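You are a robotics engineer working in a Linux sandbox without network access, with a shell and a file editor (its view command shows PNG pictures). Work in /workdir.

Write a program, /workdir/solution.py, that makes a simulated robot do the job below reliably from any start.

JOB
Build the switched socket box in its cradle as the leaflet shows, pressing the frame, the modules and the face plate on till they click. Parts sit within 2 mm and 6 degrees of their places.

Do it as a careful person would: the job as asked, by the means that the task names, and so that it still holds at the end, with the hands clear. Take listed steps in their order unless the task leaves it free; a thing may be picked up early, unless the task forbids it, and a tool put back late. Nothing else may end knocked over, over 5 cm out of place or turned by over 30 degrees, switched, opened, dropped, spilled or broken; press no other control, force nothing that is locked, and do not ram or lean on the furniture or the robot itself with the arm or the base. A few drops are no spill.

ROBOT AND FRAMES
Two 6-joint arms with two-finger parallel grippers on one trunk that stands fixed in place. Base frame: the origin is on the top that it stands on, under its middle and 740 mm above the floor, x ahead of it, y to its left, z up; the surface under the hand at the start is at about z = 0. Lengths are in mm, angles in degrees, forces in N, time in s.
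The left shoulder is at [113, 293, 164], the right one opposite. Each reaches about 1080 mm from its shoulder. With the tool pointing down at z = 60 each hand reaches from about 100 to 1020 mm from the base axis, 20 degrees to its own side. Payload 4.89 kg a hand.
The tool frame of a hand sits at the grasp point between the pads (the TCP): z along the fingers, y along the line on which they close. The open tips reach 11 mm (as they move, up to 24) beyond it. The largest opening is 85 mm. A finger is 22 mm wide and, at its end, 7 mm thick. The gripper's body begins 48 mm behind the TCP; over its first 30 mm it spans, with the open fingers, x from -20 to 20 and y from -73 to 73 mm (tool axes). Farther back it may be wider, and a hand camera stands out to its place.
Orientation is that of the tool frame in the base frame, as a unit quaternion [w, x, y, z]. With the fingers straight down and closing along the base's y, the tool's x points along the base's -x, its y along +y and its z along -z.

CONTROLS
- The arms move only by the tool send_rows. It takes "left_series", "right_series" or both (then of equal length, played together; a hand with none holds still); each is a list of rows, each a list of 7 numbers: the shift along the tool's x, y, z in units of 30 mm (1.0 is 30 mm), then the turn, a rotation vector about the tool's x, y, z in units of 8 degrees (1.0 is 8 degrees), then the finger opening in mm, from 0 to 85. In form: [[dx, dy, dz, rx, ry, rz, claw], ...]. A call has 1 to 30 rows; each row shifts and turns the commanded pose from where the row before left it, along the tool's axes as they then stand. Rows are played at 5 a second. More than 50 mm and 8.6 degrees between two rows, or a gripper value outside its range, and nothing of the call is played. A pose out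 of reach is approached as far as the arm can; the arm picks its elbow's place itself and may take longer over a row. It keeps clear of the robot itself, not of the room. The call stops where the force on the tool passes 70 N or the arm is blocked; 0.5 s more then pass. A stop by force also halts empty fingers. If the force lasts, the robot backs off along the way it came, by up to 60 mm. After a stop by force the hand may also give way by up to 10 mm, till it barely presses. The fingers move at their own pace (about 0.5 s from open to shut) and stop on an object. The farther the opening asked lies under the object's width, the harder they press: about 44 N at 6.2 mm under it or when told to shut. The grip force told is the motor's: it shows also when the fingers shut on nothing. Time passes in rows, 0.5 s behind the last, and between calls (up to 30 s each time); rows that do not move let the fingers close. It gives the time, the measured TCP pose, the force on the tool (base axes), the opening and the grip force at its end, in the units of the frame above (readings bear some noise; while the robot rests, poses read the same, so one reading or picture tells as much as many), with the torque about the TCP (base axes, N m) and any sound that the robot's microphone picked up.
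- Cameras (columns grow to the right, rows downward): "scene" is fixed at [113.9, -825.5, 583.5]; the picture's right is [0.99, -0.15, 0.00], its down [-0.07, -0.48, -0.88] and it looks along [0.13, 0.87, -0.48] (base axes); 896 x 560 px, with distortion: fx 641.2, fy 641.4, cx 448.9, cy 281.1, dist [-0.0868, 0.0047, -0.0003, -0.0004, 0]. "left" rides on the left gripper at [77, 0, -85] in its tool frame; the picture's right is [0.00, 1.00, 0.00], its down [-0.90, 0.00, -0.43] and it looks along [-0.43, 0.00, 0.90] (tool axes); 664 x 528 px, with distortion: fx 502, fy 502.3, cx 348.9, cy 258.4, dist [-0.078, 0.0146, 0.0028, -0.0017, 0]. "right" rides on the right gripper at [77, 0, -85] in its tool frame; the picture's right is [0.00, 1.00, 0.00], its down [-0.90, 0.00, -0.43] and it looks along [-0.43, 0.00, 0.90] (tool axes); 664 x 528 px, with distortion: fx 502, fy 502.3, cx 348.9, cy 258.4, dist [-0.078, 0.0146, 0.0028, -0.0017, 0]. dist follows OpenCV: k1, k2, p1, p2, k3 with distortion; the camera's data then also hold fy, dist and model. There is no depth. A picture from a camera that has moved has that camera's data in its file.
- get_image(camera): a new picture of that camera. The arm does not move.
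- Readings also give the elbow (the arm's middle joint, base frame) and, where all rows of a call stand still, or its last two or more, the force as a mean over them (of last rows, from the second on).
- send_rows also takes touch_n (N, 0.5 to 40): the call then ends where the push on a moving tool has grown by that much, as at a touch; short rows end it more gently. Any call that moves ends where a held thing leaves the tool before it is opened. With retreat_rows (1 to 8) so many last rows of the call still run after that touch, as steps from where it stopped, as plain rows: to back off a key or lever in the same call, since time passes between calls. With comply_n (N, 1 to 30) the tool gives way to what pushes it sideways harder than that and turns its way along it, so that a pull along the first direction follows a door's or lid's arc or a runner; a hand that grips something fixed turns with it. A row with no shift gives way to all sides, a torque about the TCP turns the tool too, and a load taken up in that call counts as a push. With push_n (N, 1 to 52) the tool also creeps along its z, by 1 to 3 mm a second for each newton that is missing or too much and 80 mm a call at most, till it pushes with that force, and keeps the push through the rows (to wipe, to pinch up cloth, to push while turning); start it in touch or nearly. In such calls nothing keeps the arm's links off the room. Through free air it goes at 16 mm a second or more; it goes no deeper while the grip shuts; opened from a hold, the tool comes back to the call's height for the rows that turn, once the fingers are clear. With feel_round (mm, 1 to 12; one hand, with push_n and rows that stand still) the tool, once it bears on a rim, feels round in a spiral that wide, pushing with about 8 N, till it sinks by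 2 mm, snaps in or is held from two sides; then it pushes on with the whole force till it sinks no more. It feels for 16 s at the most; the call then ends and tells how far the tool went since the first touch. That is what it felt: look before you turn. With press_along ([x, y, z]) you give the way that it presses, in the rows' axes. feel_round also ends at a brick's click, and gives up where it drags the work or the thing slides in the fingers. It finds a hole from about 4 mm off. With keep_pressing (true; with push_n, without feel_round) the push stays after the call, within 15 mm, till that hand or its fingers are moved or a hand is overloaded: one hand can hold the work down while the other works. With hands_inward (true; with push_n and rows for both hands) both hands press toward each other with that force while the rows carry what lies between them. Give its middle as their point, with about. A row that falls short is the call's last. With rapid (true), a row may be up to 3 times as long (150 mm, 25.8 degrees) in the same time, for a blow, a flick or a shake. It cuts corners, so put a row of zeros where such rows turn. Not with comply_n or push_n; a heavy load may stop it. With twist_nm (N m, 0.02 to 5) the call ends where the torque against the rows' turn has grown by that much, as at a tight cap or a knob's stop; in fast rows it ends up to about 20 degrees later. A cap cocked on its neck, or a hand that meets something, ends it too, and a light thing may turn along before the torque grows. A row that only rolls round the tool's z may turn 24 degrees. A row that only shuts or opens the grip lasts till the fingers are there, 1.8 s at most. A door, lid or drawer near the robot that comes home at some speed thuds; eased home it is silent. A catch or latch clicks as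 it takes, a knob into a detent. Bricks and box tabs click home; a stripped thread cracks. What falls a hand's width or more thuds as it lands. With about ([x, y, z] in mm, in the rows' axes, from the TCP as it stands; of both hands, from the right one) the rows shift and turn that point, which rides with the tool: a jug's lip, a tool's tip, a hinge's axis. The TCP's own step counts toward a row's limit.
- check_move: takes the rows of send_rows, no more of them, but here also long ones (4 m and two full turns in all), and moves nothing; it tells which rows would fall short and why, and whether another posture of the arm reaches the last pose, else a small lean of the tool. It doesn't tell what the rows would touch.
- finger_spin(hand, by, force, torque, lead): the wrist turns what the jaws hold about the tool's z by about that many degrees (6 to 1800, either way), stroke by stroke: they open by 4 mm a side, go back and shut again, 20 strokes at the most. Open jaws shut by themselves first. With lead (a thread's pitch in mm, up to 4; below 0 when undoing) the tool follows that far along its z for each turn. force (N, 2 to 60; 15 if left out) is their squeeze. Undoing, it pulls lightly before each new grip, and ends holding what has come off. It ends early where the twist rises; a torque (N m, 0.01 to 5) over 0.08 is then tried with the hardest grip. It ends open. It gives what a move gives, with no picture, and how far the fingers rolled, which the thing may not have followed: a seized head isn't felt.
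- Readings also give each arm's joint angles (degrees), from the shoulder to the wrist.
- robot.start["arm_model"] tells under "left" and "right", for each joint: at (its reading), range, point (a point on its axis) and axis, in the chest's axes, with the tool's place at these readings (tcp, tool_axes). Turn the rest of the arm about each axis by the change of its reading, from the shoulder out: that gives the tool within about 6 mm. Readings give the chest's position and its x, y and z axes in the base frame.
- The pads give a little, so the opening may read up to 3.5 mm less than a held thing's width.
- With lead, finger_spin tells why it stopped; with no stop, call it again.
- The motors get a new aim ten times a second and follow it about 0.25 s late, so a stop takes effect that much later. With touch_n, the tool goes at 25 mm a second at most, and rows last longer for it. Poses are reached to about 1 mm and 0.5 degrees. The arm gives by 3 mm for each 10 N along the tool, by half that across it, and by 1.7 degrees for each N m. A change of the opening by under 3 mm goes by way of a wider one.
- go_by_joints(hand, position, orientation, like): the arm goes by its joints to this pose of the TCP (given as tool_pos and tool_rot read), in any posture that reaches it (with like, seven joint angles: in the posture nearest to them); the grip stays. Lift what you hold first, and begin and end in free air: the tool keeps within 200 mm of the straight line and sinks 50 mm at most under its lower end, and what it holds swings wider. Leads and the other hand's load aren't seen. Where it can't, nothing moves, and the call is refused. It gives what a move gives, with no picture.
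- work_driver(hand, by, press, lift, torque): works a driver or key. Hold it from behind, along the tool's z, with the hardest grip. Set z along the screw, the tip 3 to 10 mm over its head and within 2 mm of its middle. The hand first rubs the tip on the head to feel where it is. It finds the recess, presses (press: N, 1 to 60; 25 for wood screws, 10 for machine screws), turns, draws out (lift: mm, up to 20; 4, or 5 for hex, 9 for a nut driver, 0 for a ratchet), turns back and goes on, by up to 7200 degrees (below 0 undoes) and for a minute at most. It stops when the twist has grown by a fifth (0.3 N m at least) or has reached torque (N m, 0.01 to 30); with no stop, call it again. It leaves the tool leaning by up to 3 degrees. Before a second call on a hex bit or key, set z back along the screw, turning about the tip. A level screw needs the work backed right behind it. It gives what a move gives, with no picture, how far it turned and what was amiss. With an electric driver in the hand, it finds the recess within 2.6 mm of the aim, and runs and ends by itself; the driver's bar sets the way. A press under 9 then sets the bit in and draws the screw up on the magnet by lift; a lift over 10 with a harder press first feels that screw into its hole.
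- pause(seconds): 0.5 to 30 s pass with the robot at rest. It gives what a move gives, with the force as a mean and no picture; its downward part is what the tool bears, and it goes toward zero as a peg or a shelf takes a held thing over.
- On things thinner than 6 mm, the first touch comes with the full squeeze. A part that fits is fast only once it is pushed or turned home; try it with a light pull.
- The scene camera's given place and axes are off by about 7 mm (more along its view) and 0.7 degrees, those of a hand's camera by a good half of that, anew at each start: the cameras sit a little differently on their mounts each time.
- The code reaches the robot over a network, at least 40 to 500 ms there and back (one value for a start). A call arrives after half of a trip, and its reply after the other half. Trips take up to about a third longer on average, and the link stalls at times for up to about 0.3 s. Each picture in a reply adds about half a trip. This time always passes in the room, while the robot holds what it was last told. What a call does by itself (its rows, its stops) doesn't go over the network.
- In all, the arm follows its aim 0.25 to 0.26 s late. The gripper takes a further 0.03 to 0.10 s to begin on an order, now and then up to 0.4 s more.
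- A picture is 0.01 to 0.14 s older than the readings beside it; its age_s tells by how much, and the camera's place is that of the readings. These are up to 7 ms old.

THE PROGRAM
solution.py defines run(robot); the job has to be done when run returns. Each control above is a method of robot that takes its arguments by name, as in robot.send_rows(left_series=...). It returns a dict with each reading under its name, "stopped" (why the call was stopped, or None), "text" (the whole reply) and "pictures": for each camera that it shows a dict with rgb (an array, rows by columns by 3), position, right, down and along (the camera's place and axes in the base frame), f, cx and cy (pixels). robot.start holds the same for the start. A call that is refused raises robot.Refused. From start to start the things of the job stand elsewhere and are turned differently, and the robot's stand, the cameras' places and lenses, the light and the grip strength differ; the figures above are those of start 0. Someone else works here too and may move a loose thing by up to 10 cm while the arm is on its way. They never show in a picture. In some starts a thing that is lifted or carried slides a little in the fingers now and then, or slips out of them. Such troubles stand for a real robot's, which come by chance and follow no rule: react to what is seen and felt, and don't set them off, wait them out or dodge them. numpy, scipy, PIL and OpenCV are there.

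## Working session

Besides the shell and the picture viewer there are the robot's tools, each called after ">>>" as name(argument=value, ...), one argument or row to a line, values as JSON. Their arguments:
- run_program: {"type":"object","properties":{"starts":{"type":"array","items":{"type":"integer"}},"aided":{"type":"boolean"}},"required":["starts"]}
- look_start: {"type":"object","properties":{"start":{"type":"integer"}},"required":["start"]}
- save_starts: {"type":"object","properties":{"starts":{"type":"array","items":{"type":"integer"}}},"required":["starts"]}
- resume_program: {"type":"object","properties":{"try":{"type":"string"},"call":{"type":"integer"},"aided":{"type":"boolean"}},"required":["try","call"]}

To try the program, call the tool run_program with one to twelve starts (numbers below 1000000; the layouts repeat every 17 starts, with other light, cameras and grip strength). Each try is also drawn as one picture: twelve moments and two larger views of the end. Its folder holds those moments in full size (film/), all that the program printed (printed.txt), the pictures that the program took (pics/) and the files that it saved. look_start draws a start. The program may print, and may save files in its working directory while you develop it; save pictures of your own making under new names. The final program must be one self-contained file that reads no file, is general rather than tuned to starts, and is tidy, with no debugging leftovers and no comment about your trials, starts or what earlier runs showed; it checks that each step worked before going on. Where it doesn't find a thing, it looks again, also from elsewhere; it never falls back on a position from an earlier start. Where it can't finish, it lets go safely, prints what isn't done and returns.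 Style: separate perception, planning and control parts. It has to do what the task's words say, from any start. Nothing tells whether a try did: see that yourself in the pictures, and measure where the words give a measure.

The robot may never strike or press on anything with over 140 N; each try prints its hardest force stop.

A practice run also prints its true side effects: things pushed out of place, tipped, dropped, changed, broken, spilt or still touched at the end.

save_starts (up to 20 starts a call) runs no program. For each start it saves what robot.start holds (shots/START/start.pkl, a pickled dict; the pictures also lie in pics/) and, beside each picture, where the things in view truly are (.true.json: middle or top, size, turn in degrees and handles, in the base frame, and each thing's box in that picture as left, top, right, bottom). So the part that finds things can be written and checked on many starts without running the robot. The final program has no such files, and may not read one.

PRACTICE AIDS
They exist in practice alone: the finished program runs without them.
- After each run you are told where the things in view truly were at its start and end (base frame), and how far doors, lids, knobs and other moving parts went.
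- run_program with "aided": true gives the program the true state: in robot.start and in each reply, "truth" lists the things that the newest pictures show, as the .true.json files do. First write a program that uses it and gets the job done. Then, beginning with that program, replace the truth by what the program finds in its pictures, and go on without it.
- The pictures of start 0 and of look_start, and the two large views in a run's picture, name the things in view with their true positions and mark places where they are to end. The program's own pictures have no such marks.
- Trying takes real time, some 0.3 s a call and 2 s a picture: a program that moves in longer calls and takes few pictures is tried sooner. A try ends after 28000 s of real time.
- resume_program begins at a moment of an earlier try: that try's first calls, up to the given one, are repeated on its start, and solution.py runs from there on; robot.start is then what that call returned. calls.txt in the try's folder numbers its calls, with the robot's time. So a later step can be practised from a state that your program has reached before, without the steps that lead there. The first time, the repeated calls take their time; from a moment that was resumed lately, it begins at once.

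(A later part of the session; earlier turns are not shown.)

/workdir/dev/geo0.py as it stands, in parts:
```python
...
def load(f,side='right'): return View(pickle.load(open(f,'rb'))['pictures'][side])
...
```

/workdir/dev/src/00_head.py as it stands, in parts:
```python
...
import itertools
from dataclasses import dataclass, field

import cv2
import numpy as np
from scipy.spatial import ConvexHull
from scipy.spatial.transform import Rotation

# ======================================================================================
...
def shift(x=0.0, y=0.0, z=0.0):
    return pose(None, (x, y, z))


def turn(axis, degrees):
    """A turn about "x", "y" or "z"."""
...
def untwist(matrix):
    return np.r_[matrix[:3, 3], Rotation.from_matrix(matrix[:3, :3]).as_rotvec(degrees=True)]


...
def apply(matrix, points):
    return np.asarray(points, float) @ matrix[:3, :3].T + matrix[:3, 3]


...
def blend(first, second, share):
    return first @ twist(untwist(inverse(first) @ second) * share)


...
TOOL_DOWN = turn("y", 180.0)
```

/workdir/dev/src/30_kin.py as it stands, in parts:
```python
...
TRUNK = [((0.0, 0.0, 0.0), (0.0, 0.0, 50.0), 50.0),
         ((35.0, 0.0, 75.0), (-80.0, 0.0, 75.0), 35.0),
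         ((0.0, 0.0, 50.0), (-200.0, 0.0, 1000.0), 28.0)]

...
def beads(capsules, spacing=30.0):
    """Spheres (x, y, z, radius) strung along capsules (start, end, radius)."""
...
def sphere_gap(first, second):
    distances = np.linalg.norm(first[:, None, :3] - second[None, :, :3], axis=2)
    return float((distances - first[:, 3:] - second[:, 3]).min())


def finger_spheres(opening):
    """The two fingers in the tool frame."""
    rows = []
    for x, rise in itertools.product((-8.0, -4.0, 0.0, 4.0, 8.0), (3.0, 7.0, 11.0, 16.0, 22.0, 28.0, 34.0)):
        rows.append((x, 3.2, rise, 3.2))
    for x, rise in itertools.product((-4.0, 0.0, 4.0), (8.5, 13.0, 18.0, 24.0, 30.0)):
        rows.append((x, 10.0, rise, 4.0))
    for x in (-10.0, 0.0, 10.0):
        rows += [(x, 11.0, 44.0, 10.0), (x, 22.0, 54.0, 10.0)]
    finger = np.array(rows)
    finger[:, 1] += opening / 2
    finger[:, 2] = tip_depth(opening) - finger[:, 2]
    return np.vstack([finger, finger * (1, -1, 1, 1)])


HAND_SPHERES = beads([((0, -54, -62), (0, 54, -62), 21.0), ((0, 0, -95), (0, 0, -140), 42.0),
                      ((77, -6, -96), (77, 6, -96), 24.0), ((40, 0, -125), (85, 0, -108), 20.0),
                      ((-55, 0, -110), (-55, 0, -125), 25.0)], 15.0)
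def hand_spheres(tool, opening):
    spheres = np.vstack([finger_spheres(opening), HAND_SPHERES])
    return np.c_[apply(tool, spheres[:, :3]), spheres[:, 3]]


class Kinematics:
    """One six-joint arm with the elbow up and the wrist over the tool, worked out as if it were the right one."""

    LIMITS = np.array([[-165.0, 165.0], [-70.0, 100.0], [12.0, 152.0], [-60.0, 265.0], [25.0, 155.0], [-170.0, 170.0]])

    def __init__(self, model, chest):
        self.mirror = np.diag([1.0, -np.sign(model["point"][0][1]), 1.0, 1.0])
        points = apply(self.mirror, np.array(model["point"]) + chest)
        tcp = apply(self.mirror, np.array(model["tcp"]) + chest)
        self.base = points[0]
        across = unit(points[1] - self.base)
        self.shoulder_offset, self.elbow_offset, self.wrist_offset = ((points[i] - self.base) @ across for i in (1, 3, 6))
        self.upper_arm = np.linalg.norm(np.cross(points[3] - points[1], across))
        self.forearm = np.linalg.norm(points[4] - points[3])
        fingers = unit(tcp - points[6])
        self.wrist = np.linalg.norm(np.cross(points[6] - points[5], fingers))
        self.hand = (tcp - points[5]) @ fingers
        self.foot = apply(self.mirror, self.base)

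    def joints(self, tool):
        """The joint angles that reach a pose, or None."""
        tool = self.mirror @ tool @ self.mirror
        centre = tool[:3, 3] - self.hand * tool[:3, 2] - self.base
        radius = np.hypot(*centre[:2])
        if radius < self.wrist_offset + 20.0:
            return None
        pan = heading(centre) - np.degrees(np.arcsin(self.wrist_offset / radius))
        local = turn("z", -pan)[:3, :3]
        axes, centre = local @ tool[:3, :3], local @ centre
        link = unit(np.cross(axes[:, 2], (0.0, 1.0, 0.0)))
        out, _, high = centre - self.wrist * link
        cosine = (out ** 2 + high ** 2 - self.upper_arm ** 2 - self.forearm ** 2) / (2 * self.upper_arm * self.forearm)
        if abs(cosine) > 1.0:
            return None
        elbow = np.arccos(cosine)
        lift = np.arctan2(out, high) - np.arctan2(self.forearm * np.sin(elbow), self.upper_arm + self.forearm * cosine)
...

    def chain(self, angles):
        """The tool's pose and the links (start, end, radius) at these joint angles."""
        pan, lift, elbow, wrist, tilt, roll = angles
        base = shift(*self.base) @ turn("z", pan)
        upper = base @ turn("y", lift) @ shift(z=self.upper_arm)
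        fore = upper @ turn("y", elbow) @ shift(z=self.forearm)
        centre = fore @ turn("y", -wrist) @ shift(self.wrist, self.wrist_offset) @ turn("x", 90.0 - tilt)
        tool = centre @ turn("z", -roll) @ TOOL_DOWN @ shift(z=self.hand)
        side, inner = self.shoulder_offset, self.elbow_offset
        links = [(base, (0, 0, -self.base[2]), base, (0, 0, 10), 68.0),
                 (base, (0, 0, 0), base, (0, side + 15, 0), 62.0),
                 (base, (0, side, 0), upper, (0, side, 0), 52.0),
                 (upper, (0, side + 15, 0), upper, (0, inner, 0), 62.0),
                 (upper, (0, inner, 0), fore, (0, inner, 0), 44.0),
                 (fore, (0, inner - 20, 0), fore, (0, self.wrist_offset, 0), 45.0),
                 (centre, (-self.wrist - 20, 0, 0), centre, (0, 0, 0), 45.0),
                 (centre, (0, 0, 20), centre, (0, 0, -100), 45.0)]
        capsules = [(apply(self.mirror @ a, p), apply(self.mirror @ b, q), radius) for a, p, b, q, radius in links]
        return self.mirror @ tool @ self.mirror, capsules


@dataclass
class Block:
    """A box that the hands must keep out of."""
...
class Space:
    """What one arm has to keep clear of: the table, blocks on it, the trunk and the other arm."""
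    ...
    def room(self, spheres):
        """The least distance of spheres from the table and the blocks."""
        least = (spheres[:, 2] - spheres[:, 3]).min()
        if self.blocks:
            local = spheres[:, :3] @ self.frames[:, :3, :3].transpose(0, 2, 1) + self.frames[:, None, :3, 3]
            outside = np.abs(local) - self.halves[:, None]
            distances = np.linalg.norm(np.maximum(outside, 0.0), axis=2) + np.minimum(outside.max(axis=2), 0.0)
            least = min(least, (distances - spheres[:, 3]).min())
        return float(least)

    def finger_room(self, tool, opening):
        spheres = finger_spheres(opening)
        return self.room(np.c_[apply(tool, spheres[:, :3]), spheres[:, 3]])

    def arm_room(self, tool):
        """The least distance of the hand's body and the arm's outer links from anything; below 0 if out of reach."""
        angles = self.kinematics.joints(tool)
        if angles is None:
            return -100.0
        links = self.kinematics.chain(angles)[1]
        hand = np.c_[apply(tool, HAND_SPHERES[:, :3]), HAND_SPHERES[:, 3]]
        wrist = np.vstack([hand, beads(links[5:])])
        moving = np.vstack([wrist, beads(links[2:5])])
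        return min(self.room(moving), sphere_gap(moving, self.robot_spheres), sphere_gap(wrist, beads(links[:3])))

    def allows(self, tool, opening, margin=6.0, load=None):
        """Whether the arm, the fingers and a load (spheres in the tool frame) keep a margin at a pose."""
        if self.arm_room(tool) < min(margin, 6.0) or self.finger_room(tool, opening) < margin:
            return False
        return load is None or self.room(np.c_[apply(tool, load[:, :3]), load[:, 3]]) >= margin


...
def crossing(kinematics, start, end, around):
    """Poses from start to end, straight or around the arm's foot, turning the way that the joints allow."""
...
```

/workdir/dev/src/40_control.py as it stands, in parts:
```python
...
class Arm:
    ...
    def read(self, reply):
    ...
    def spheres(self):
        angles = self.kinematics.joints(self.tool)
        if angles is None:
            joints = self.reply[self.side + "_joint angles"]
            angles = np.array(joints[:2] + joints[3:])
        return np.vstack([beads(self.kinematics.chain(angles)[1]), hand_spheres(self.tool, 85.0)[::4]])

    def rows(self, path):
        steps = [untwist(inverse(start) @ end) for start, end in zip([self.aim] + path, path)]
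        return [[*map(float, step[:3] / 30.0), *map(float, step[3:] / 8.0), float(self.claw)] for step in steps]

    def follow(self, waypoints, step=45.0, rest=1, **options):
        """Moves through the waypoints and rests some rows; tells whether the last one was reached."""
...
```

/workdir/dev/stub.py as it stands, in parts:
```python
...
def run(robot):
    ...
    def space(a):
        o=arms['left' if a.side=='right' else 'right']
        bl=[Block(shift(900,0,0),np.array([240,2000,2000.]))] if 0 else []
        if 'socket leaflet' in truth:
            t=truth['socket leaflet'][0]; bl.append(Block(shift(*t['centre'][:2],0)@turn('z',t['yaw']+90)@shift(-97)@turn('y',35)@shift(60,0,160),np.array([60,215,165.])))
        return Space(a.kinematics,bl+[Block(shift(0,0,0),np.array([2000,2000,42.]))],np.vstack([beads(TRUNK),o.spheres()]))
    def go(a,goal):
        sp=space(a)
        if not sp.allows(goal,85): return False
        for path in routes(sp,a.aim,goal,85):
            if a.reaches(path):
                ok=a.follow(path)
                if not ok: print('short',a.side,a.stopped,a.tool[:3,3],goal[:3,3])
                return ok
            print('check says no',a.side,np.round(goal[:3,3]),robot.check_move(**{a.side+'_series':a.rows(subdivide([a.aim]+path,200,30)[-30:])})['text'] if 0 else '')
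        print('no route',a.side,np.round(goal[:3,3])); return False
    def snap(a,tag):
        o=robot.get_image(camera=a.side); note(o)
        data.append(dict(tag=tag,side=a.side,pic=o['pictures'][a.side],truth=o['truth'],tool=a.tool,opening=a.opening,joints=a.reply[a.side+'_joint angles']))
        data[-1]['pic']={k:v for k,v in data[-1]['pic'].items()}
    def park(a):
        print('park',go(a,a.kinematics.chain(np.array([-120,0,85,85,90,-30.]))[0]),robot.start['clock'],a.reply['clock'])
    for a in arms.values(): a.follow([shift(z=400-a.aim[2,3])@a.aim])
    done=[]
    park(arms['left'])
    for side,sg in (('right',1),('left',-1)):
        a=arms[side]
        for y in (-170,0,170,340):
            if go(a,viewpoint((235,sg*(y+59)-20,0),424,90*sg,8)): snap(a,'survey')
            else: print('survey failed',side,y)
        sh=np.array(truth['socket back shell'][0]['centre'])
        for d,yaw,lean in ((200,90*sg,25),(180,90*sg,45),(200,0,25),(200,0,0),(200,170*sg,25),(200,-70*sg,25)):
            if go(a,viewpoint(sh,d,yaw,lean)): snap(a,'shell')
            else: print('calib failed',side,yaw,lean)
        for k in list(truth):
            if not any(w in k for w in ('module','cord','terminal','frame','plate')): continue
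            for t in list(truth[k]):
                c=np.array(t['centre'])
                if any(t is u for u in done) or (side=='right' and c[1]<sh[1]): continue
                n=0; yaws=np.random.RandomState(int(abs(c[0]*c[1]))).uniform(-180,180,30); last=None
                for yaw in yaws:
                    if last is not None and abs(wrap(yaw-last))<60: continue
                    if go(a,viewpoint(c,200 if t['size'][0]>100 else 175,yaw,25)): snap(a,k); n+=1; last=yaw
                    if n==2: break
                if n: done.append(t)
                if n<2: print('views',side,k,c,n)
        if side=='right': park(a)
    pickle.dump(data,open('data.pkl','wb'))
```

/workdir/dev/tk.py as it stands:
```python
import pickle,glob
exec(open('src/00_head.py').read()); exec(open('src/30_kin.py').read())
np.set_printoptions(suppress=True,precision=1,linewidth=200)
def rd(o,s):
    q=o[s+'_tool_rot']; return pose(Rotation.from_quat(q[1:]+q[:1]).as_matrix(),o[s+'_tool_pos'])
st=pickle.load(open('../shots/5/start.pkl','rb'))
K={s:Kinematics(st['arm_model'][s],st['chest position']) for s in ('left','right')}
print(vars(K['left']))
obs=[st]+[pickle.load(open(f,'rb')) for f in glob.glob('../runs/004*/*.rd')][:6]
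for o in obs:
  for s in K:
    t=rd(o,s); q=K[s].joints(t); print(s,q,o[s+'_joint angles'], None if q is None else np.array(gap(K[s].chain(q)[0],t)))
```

View /tmp/a.png

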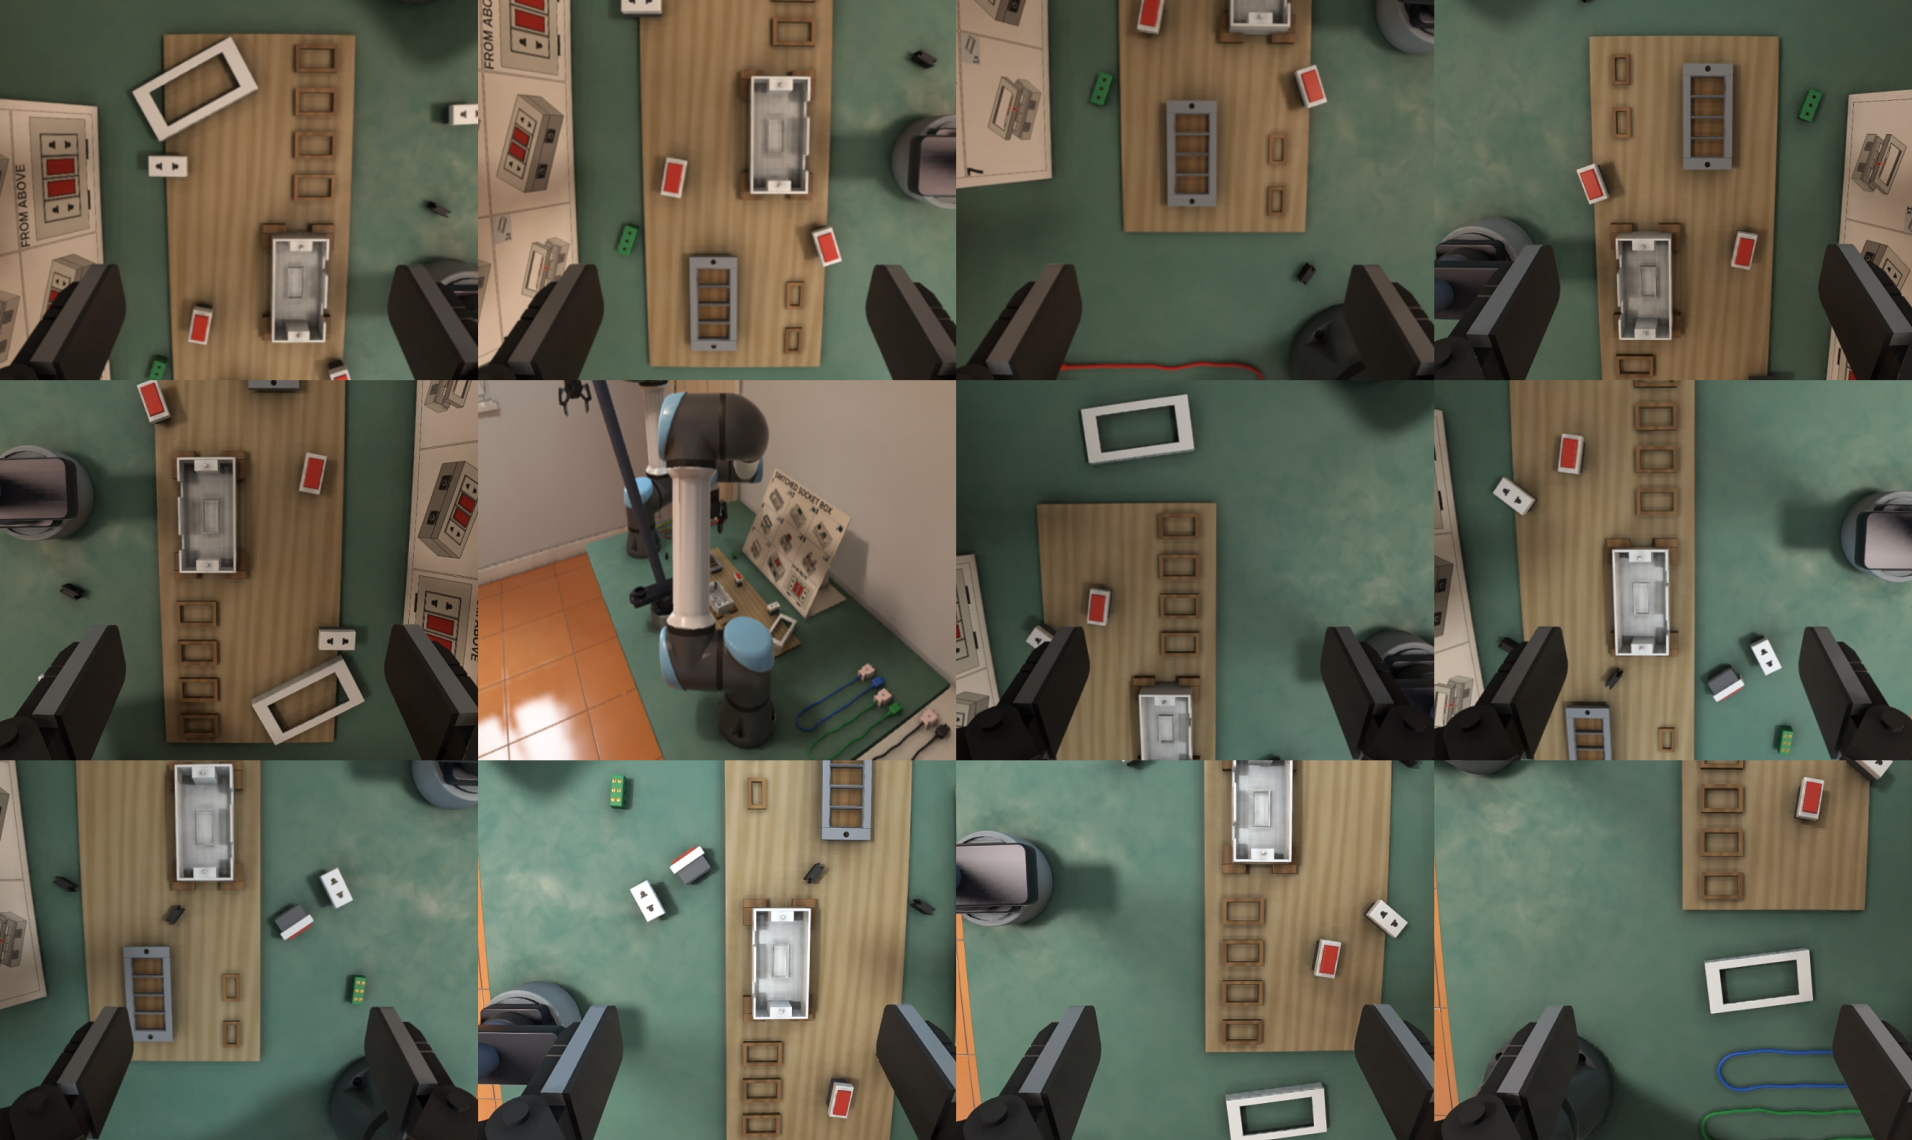

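```bash
cd /workdir/dev; python3 - <<'EOF'
s=open('src/30_kin.py').read()
a=s.index('    def chain(self, angles):'); b=s.index('@dataclass\nclass Block')
s=s[:a]+'''    def forward(self, angles):
        """The tool's pose and spheres along the links at these joint angles."""
        pan, lift, elbow, wrist, tilt, roll = angles
        base = shift(*self.base) @ turn("z", pan)
        upper = base @ turn("y", lift) @ shift(z=self.upper_arm)
        fore = upper @ turn("y", elbow) @ shift(z=self.forearm)
        centre = fore @ turn("y", -wrist) @ shift(self.wrist, self.wrist_offset) @ turn("x", 90.0 - tilt)
        tool = centre @ turn("z", -roll) @ TOOL_DOWN @ shift(z=self.hand)
        frames = self.mirror @ np.array([base, upper, fore, centre])
        ends = np.einsum("nij,nj->ni", frames[self.link_frames], self.link_ends)[:, :3]
        return self.mirror @ tool @ self.mirror, np.c_[self.link_weights @ ends, self.link_radii]


'''+s[b:]
s=s.replace('''        self.foot = apply(self.mirror, self.base)
''','''        self.foot = apply(self.mirror, self.base)
        side, inner = self.shoulder_offset, self.elbow_offset
        links = [((0, 0, 0, -self.base[2]), (0, 0, 0, 10), 66.0, 7),
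                 ((0, 0, 0, 0), (0, 0, side + 15, 0), 62.0, 6),
                 ((0, 0, side, 0), (1, 0, side, 0), 52.0, 13),
                 ((1, 0, side + 15, 0), (1, 0, inner, 0), 62.0, 6),
                 ((1, 0, inner, 0), (2, 0, inner, 0), 44.0, 13),
                 ((2, 0, inner - 20, 0), (2, 0, self.wrist_offset, 0), 45.0, 6),
                 ((3, -self.wrist - 20, 0, 0), (3, 0, 0, 0), 45.0, 5),
                 ((3, 0, 0, 20), (3, 0, 0, -100), 45.0, 5)]
        ends = np.array([end for link in links for end in link[:2]], float)
        self.link_frames, self.link_ends = ends[:, 0].astype(int), np.c_[ends[:, 1:], np.ones(len(ends))]
        self.link_index = np.repeat(np.arange(len(links)), [link[3] for link in links])
        self.link_radii = np.array([link[2] for link in links])[self.link_index]
        shares = np.concatenate([np.linspace(0.0, 1.0, link[3]) for link in links])[:, None]
        picks = np.eye(len(ends))
        self.link_weights = (1.0 - shares) * picks[2 * self.link_index] + shares * picks[2 * self.link_index + 1]
''')
s=s.replace('''        links = self.kinematics.chain(angles)[1]
        hand = np.c_[apply(tool, HAND_SPHERES[:, :3]), HAND_SPHERES[:, 3]]
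        wrist = np.vstack([hand, beads(links[5:])])
        moving = np.vstack([wrist, beads(links[2:5])])
        return min(self.room(moving), sphere_gap(moving, self.robot_spheres), sphere_gap(wrist, beads(links[:3])))
''','''        links, index = self.kinematics.forward(angles)[1], self.kinematics.link_index
        hand = carried(tool, HAND_SPHERES)
        wrist = np.vstack([hand, links[index >= 5]])
        moving = np.vstack([hand, links[index >= 2]])
        return min(self.room(wrist), sphere_gap(moving, self.robot_spheres), sphere_gap(wrist, links[index < 3]))
''')
s=s.replace('.chain(','.forward(').replace('''    distances = np.linalg.norm(first[:, None, :3] - second[None, :, :3], axis=2)
    return float((distances - first[:, 3:] - second[:, 3]).min())
''','''    return float((cdist(first[:, :3], second[:, :3]) - first[:, 3:] - second[:, 3]).min())


def carried(frame, spheres):
    return np.c_[apply(frame, spheres[:, :3]), spheres[:, 3]]
''').replace('''    spheres = np.vstack([finger_spheres(opening), HAND_SPHERES])
    return np.c_[apply(tool, spheres[:, :3]), spheres[:, 3]]
''','''    return carried(tool, np.vstack([finger_spheres(opening), HAND_SPHERES]))
''').replace('''        spheres = finger_spheres(opening)
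        return self.room(np.c_[apply(tool, spheres[:, :3]), spheres[:, 3]])
''','''        return self.room(carried(tool, finger_spheres(opening)))
''').replace("self.room(np.c_[apply(tool, load[:, :3]), load[:, 3]])","self.room(carried(tool, load))").replace("def finger_spheres","@lru_cache(maxsize=None)\ndef finger_spheres")
s=s.replace('''        if self.blocks:
            local = spheres[:, :3] @ self.frames[:, :3, :3].transpose(0, 2, 1) + self.frames[:, None, :3, 3]
            outside = np.abs(local) - self.halves[:, None]
''','''        middle = spheres[:, :3].mean(axis=0)
        extent = (np.linalg.norm(spheres[:, :3] - middle, axis=1) + spheres[:, 3]).max()
        near = (np.abs(self.frames[:, :3, :3] @ middle + self.frames[:, :3, 3]) - self.halves).max(axis=1) < extent + 40.0
        if near.any():
            local = spheres[:, :3] @ self.frames[near, :3, :3].transpose(0, 2, 1) + self.frames[near, None, :3, 3]
            outside = np.abs(local) - self.halves[near, None]
''').replace("least = (spheres[:, 2] - spheres[:, 3]).min()","least = min((spheres[:, 2] - spheres[:, 3]).min(), 40.0)").replace('from the table and the blocks."""','from the table and the blocks, up to 40 mm."""')
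open('src/30_kin.py','w').write(s)
s=open('src/00_head.py').read()
s=s.replace("from dataclasses import dataclass, field\n","from dataclasses import dataclass, field\nfrom functools import lru_cache\n").replace("import ConvexHull\n","import ConvexHull\nfrom scipy.spatial.distance import cdist\n")
s=s.replace('''    return np.r_[matrix[:3, 3], Rotation.from_matrix(matrix[:3, :3]).as_rotvec(degrees=True)]''','''    spin = (matrix[(2, 0, 1), (1, 2, 0)] - matrix[(1, 2, 0), (2, 0, 1)]) / 2
    sine, cosine = np.linalg.norm(spin), (np.trace(matrix[:3, :3]) - 1.0) / 2
    if cosine < -0.9:
        return np.concatenate([matrix[:3, 3], Rotation.from_matrix(matrix[:3, :3]).as_rotvec(degrees=True)])
    return np.concatenate([matrix[:3, 3], spin * np.degrees(np.arctan2(sine, cosine)) / max(sine, 1e-12)])''')
open('src/00_head.py','w').write(s)
s=open('src/40_control.py').read()
s=s.replace("beads(self.kinematics.chain(angles)[1])","self.kinematics.forward(angles)[1]")
open('src/40_control.py','w').write(s)
s=open('stub.py').read()
s=s.replace(".chain(",".forward(").replace("bl=[Block(shift(900,0,0),np.array([240,2000,2000.]))] if 0 else []","bl=[Block(shift(500+(truth['socket work board'][0]['centre'][0]+385 if 'socket work board' in truth else 610),0,0),np.array([500,2000,2000.]))]")
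s=s.replace("a.follow([shift(z=400-a.aim[2,3])@a.aim])","a.follow([shift(z=380-a.aim[2,3])@a.aim,shift(x=min(0,420-a.aim[0,3]),z=380-a.aim[2,3])@a.aim])").replace("[-120,0,85,85,90,-30.]","[-120,-5,90,85,90,-30.]").replace("(-170,0,170,340)","(-170,0,170,260)")
open('stub.py','w').write(s)
a=s.index("    for side,sg in")
open('probe.py','w').write(s[:a]+'''
    a=arms['right']; go(a,shift(330,-100,330)@TOOL_DOWN); rs=np.random.RandomState(0); log=[]
    sp=space(a); sp0=Space(a.kinematics,[],sp.robot_spheres)
    while len(log)<330:
        k=len(log)%3; c=[(60,420),(60,-420),(0,0)][k]; an=np.radians(rs.uniform(*[(-130,0),(10,140),(-110,100)][k])); r=rs.uniform(*[(80,150),(110,230),(60,130)][k])
        d=rs.uniform(-180,180); g=shift(c[0]+r*np.cos(an),c[1]+r*np.sin(an),30)@turn('z',d)@turn('y',rs.uniform(-45,45)*(rs.rand()<.7))@TOOL_DOWN
        out=np.array([np.cos(an),np.sin(an),.7]); h=shift(*out*130)@g
        if not sp0.allows(h,30,15) or sp0.arm_room(h)<25: continue
        cr=crossing(a.kinematics,a.aim,h,False)
        if not all(sp0.arm_room(x)>15 for x in cr): continue
        path=[cr[i] for i in np.linspace(1,len(cr)-1,8).round().astype(int)]+[blend(h,g,(i+1)/20) for i in range(20)]
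        a.claw=30
        try: t=robot.check_move(right_series=a.rows(path))['text']
        except robot.Refused as e: t=str(e)
        log.append((k,path,t))
    pickle.dump((log,arms['left'].spheres()),open('probe.pkl','wb'))
''')
EOF
python3 tk.py 2>&1 | tail -1; sed -i 's/\.chain(/.forward(/' tk.py; python3 tk.py | tail -2; cat src/00_head.py src/30_kin.py src/40_control.py probe.py > ../solution.py
```

```text
AttributeError: 'Kinematics' object has no attribute 'chain'
left [-111.8  -21.5  106.7   85.1   90.1  -21.8] [-111.8, -21.5, 0.0, 106.7, 85.1, 90.1, -21.8] [0. 0.]
right [ 45.4  21.4 117.1 155.   80.2 -29. ] [45.3, 21.4, 0.0, 117.1, 155.1, 80.1, -29.1] [0. 0.]
```

>>> run_program(
  starts=[27],
)

```text
start 27: the program ran to its end; ended at 85 s after 336 calls; force stops 0; side effects: none; picture: runs/008_start27/film.png
truly, at the start (base frame, mm): green terminal block middle [354.0, 94.0, 7.0], turned -110.0 degrees; black cord entry middle [21.0, -112.0, 9.0], turned 152.0 degrees; black cord entry middle [122.0, 305.0, 9.0], turned -123.0 degrees; outlet module middle [0.0, -220.0, 14.0], turned 94.0 degrees; red switch module middle [131.0, 94.0, 24.0], turned -161.0 degrees; red switch module middle [296.0, 19.0, 24.0], turned 170.0 degrees; outlet module middle [327.0, -162.0, 23.0], turned 89.0 degrees; face plate middle [299.0, -243.0, 17.0], turned 28.0 degrees; socket leaflet middle [511.0, -18.0, 133.0], turned -91.0 degrees; blue lead plug middle [443.0, -480.0, 8.0], turned 179.0 degrees; red connector middle [440.0, 430.0, 7.0], turned -179.0 degrees; blue connector middle [440.0, -520.0, 7.0], turned 180.0 degrees; green lead plug middle [423.0, -560.0, 8.0], turned 180.0 degrees; blue lead middle [287.0, -500.0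, 3.0]; red lead middle [287.0, 451.0, 3.0]; green connector middle [420.0, -600.0, 7.0], turned 169.0 degrees
truly, at the end (base frame, mm): green terminal block middle [354.0, 94.0, 7.0], turned -110.0 degrees; grey mounting frame middle [255.0, 165.0, 23.0], turned -90.0 degrees; outlet module middle [0.0, -220.0, 14.0], turned 94.0 degrees; red switch module middle [296.0, 19.0, 24.0], turned 170.0 degrees; outlet module middle [327.0, -162.0, 23.0], turned 89.0 degrees; face plate middle [299.0, -243.0, 17.0], turned 28.0 degrees; socket leaflet middle [511.0, -18.0, 133.0], turned -91.0 degrees; socket work board middle [230.0, -25.0, 10.0], turned -90.0 degrees; socket back shell middle [185.0, -25.0, 27.0], turned -90.0 degrees
park True 0.0 9.6
```

```bash
cd /workdir/dev; cat > t5.py <<'EOF'
import pickle,re,collections
exec(open('src/00_head.py').read()); exec(open('src/30_kin.py').read())
np.set_printoptions(suppress=True,precision=0,linewidth=200)
st=pickle.load(open('../shots/10/start.pkl','rb'))
K=Kinematics(st['arm_model']['right'],st['chest position']); KL=Kinematics(st['arm_model']['left'],st['chest position'])
other=KL.forward(np.array([-120,-5,90,85,90,-30.]))[1]
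log,_=pickle.load(open('../runs/008_start27/probe.pkl','rb'))
K.LIMITS=np.array([[-180,180],[-95,112],[2,170],[-66,273],[0,180],[-175,175.]])
why=collections.defaultdict(list)
def info(t):
    q=K.joints(t)
    if q is None: return None
    L=K.forward(q)[1]; idx=np.r_[K.link_index,10+np.arange(len(HAND_SPHERES))]; A=np.vstack([L,carried(t,HAND_SPHERES)])
    out=[]
    for B,bi,m in ((other,KL.link_index,idx>=2),(beads(TRUNK),np.arange(99),idx>=2),(L[K.link_index<3],K.link_index,idx>=5)):
        D=cdist(A[m,:3],B[:,:3])-A[m,3:]-B[:,3]; i,j=np.unravel_index(D.argmin(),D.shape); out.append((int(D.min()),int(idx[m][i]),int(bi[j])))
    return out,q
ok=[]
for k,path,t in log:
    m=re.search(r'\(row (\d+): ([^;]*);',t)
    if not m: ok.append(info(path[-1])); continue
    r=int(m[1])-1; why[m[2]].append((k,r,info(path[r])))
for w,L in why.items():
    print(w,len(L))
    j=0 if 'other' in w else None
    L=[x for x in L if x[2]]
    S=sorted([(min(x[2][0]),int(np.argmin([o[0] for o in x[2][0]])),x[1],int(x[2][1][2])) for x in L])
    print(' '.join(f'{s[0][0]}:{"OTS"[s[1]]}{s[0][1]}/{s[0][2]}'+(f'e{s[3]}' if s[3]>150 else '') for s in S))
S=sorted([(min(x[0]),int(np.argmin([o[0] for o in x[0]])),int(x[1][2])) for x in ok if x])
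print('ok',len(ok),' '.join(f'{s[0][0]}:{"OTS"[s[1]]}{s[0][1]}/{s[0][2]}'+(f'e{s[2]}' if s[2]>150 else '') for s in S[:90]))
print([(10+i,*map(int,x)) for i,x in enumerate(HAND_SPHERES)])
EOF
python3 t5.py
```

```text
the arm would meet the robot's body 214
-38:T31/11 -32:T31/3 -31:T33/12 -30:T10/3e154 -30:T33/11 -28:T11/3 -27:T10/3 -21:T10/3 -21:T10/3 -21:T10/3 -21:T18/3 -21:T18/3 -21:T18/3 -21:T24/3 -19:T6/17 -18:T6/17 -18:T6/17 -18:T7/16 -18:T30/12 -17:T7/17 -17:T10/5 -15:T18/3 -14:T6/16 -14:T6/16 -13:T6/17 -13:T24/10 -13:T30/11 -13:T31/10 -12:T6/15 -12:T6/16 -12:T10/3 -12:T10/3 -12:T11/3 -12:T18/3 -11:T6/16 -11:T10/3 -11:T16/3 -11:T18/3 -10:T6/16 -10:T6/16 -10:T6/16 -10:T10/3 -9:T3/21 -9:T6/16 -8:T6/17 -8:T6/17 -7:T6/16 -7:T10/3 -6:T10/3 -6:T18/3 -6:T18/3 -5:T18/3 -5:T24/11 -4:T18/10 -4:O25/1 -3:T10/3 -3:S25/1e154 -2:T18/2 -1:T18/10 -1:S24/1e152 0:T18/2 0:T18/4 1:T6/17 1:T10/10 2:T3/22 2:S24/1e152 3:S10/1e156 3:T10/7 3:T18/3 3:S24/1e154 4:T10/10 4:T13/3 4:O33/1 5:O7/0 5:O18/0 5:S24/1 6:O18/0 6:S24/1 6:S31/1e156 6:S31/1e157 6:S31/1e158 7:O10/0 7:O10/0 7:T18/4 8:S24/1e155 9:O31/1 10:O10/0 10:S18/1 10:S30/1e155 11:O10/0 11:O10/0 11:O18/0 11:S31/1e152 12:S6/2e160 12:O18/0 12:O18/0 12:S24/1e154 12:O25/0 12:S30/1e158 12:S30/1e158 12:O31/1 13:O10/1 13:O18/0 13:O18/0 14:S6/2e160 14:O10/0 14:O10/0 14:S18/1e154 14:S30/1e155 14:S30/1e156 14:S31/1e159 15:T3/22 15:S6/2e160 15:S6/2e160 15:S6/2e160 15:S6/2e160 15:S6/2e160 15:O10/0 15:O10/0 15:O10/0 15:T17/3 15:O18/0 16:S6/2e160 16:O10/0 16:O10/1 16:S30/1e155 16:S30/1e158 17:S6/2e160 17:O10/0 18:S6/2e160 18:S6/2e160 18:S6/2e160 18:S6/2e159 18:S10/1e158 18:S10/1e156 18:S10/1e156 18:S18/1e156 18:O25/0 18:S31/1e158 19:S6/2e160 19:S6/2e160 19:S6/2e160 19:S6/2e160 19:S10/1e157 19:S10/1e157 19:O24/0 20:S6/2e160 20:S6/2e160 20:O10/0 20:S10/1e157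 20:S18/1e155 21:S6/2e159 21:S6/2e159 21:S6/2e160 21:S6/2e160 21:S6/2e159 21:S6/2e159 21:S6/2e159 21:S6/2e159 21:S6/2e159 21:O10/0 21:S10/1e151 21:S10/1e157 21:O18/0 21:S18/1e154 21:S18/1e157 21:O31/0 22:S6/2e159 22:S6/2e159 22:S6/2e159 22:S6/2e159 22:S6/2e160 22:S10/1e156 22:O18/0 22:S31/1e158 23:S6/2e159 23:S6/2e159 23:S6/2e159 23:S6/2e159 23:S10/1e154 23:S10/1e158 23:S10/1e158 23:S10/1e155 24:S6/2e159 24:S6/2e159 24:S6/2e159 24:S6/2e159 24:O10/0 24:O18/0 24:S18/1e152 25:S6/2e159 25:S6/2e159 25:S6/2e159 25:S10/1 26:S6/2e159 26:S6/2e159 27:S6/2e159 27:S6/2e159 27:S6/2e159 27:S6/2e159 27:O10/0 27:O31/0 28:S6/2e159 28:S6/2e159 28:S6/2e159 29:T6/17 29:O18/0 33:O10/0 34:T18/2 35:O10/1 42:O18/1 50:O10/0 50:O18/0 51:O10/0
the arm would meet the other arm 56
-19:O33/1 -17:O31/0 -13:O32/0 -13:O33/0 -9:O33/1 -7:O31/0 -6:O30/0 -6:O30/0 -6:O30/1 -5:O31/0 -3:O7/0 -3:O24/0 -3:O30/0 -2:O25/0 -2:O25/0 -2:O33/0 -1:O30/0 -1:O31/0 0:O7/0 0:O30/1 0:O33/0 1:O7/0 1:O33/1 2:O7/0 2:O32/0 3:O24/0 3:O33/0 4:O10/0 4:O25/0 4:O25/1 5:O18/1 6:O25/1 7:O10/1 7:O24/0 7:O24/1 8:O24/0 8:O25/0 9:O18/1 9:O24/0 9:O31/1 10:O10/1 10:O18/1 11:T3/22 12:O30/1 14:O10/1 14:O32/2 15:O10/1 15:O10/1 15:O10/1 17:O10/1 18:O25/1 18:O31/1 20:O18/0 20:O18/1 20:O25/1 21:O18/0
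joint 6 at its end (1 is at the shoulder) 4

ok 56 -26:T10/3 -24:T18/3 -23:T10/3 -19:T18/3 -16:T18/3 -16:T31/11 -13:T10/3 -13:T31/11 -11:T6/15 -7:T24/3 -7:T30/11 -4:T10/3 -3:T24/3 -1:T12/3 -1:T16/3 -1:T18/3 0:T10/3 0:T18/3 1:T18/3 2:T18/3 2:T25/3 3:T18/3 3:T18/7 4:T10/3 4:T17/3 4:T18/3 5:T18/3 6:T18/2 8:O31/0 10:O24/1 12:T24/3 13:T10/3e152 13:T15/3 13:T18/3 14:T25/3 14:S31/1e157 17:T18/2 20:T24/11e157 22:T18/3 24:T18/3 26:O24/0 31:T18/3 33:T15/3 39:S6/2e156 40:S6/2e157 40:O25/1 45:S6/2e156 46:T12/3e152 46:T24/3 64:S24/1 78:S6/2 78:O31/1 84:S6/2 86:S31/1 87:S25/1 94:S6/2
[(10, 0, -54, -62, 21), (11, 0, -40, -62, 21), (12, 0, -27, -62, 21), (13, 0, -13, -62, 21), (14, 0, 0, -62, 21), (15, 0, 13, -62, 21), (16, 0, 27, -62, 21), (17, 0, 40, -62, 21), (18, 0, 54, -62, 21), (19, 0, 0, -95, 42), (20, 0, 0, -106, 42), (21, 0, 0, -117, 42), (22, 0, 0, -128, 42), (23, 0, 0, -140, 42), (24, 77, -6, -96, 24), (25, 77, 6, -96, 24), (26, 40, 0, -125, 20), (27, 51, 0, -120, 20), (28, 62, 0, -116, 20), (29, 73, 0, -112, 20), (30, 85, 0, -108, 20), (31, -55, 0, -110, 25), (32, -55, 0, -117, 25), (33, -55, 0, -125, 25)]
```

```bash
cd /workdir/dev; python3 - <<'EOF'
s=open('src/30_kin.py').read()
s=s.replace("(0, 0, 0, 10), 66.0, 7)","(0, 0, 0, 0), 78.0, 7)").replace("[12.0, 152.0]","[12.0, 155.0]").replace("(0, 0, side + 15, 0), 62.0, 6)","(0, 0, side + 15, 0), 68.0, 6)").replace("((35.0, 0.0, 75.0), (-80.0, 0.0, 75.0), 35.0)","((22.0, 0.0, 68.0), (-80.0, 0.0, 68.0), 35.0)").replace("1000.0), 28.0)","1000.0), 30.0)")
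open('src/30_kin.py','w').write(s)
s=open('stub.py').read()
s=s.replace("for yaw in yaws:","for yaw,lean in itertools.product(yaws,(25,45)):").replace("else 175,yaw,25)","else 175,yaw,lean)").replace("            print('check says no'","            return False; print('check says no'")
open('stub.py','w').write(s)
EOF
cat src/00_head.py src/30_kin.py src/40_control.py stub.py > ../solution.py
```

```text
(no output)
```

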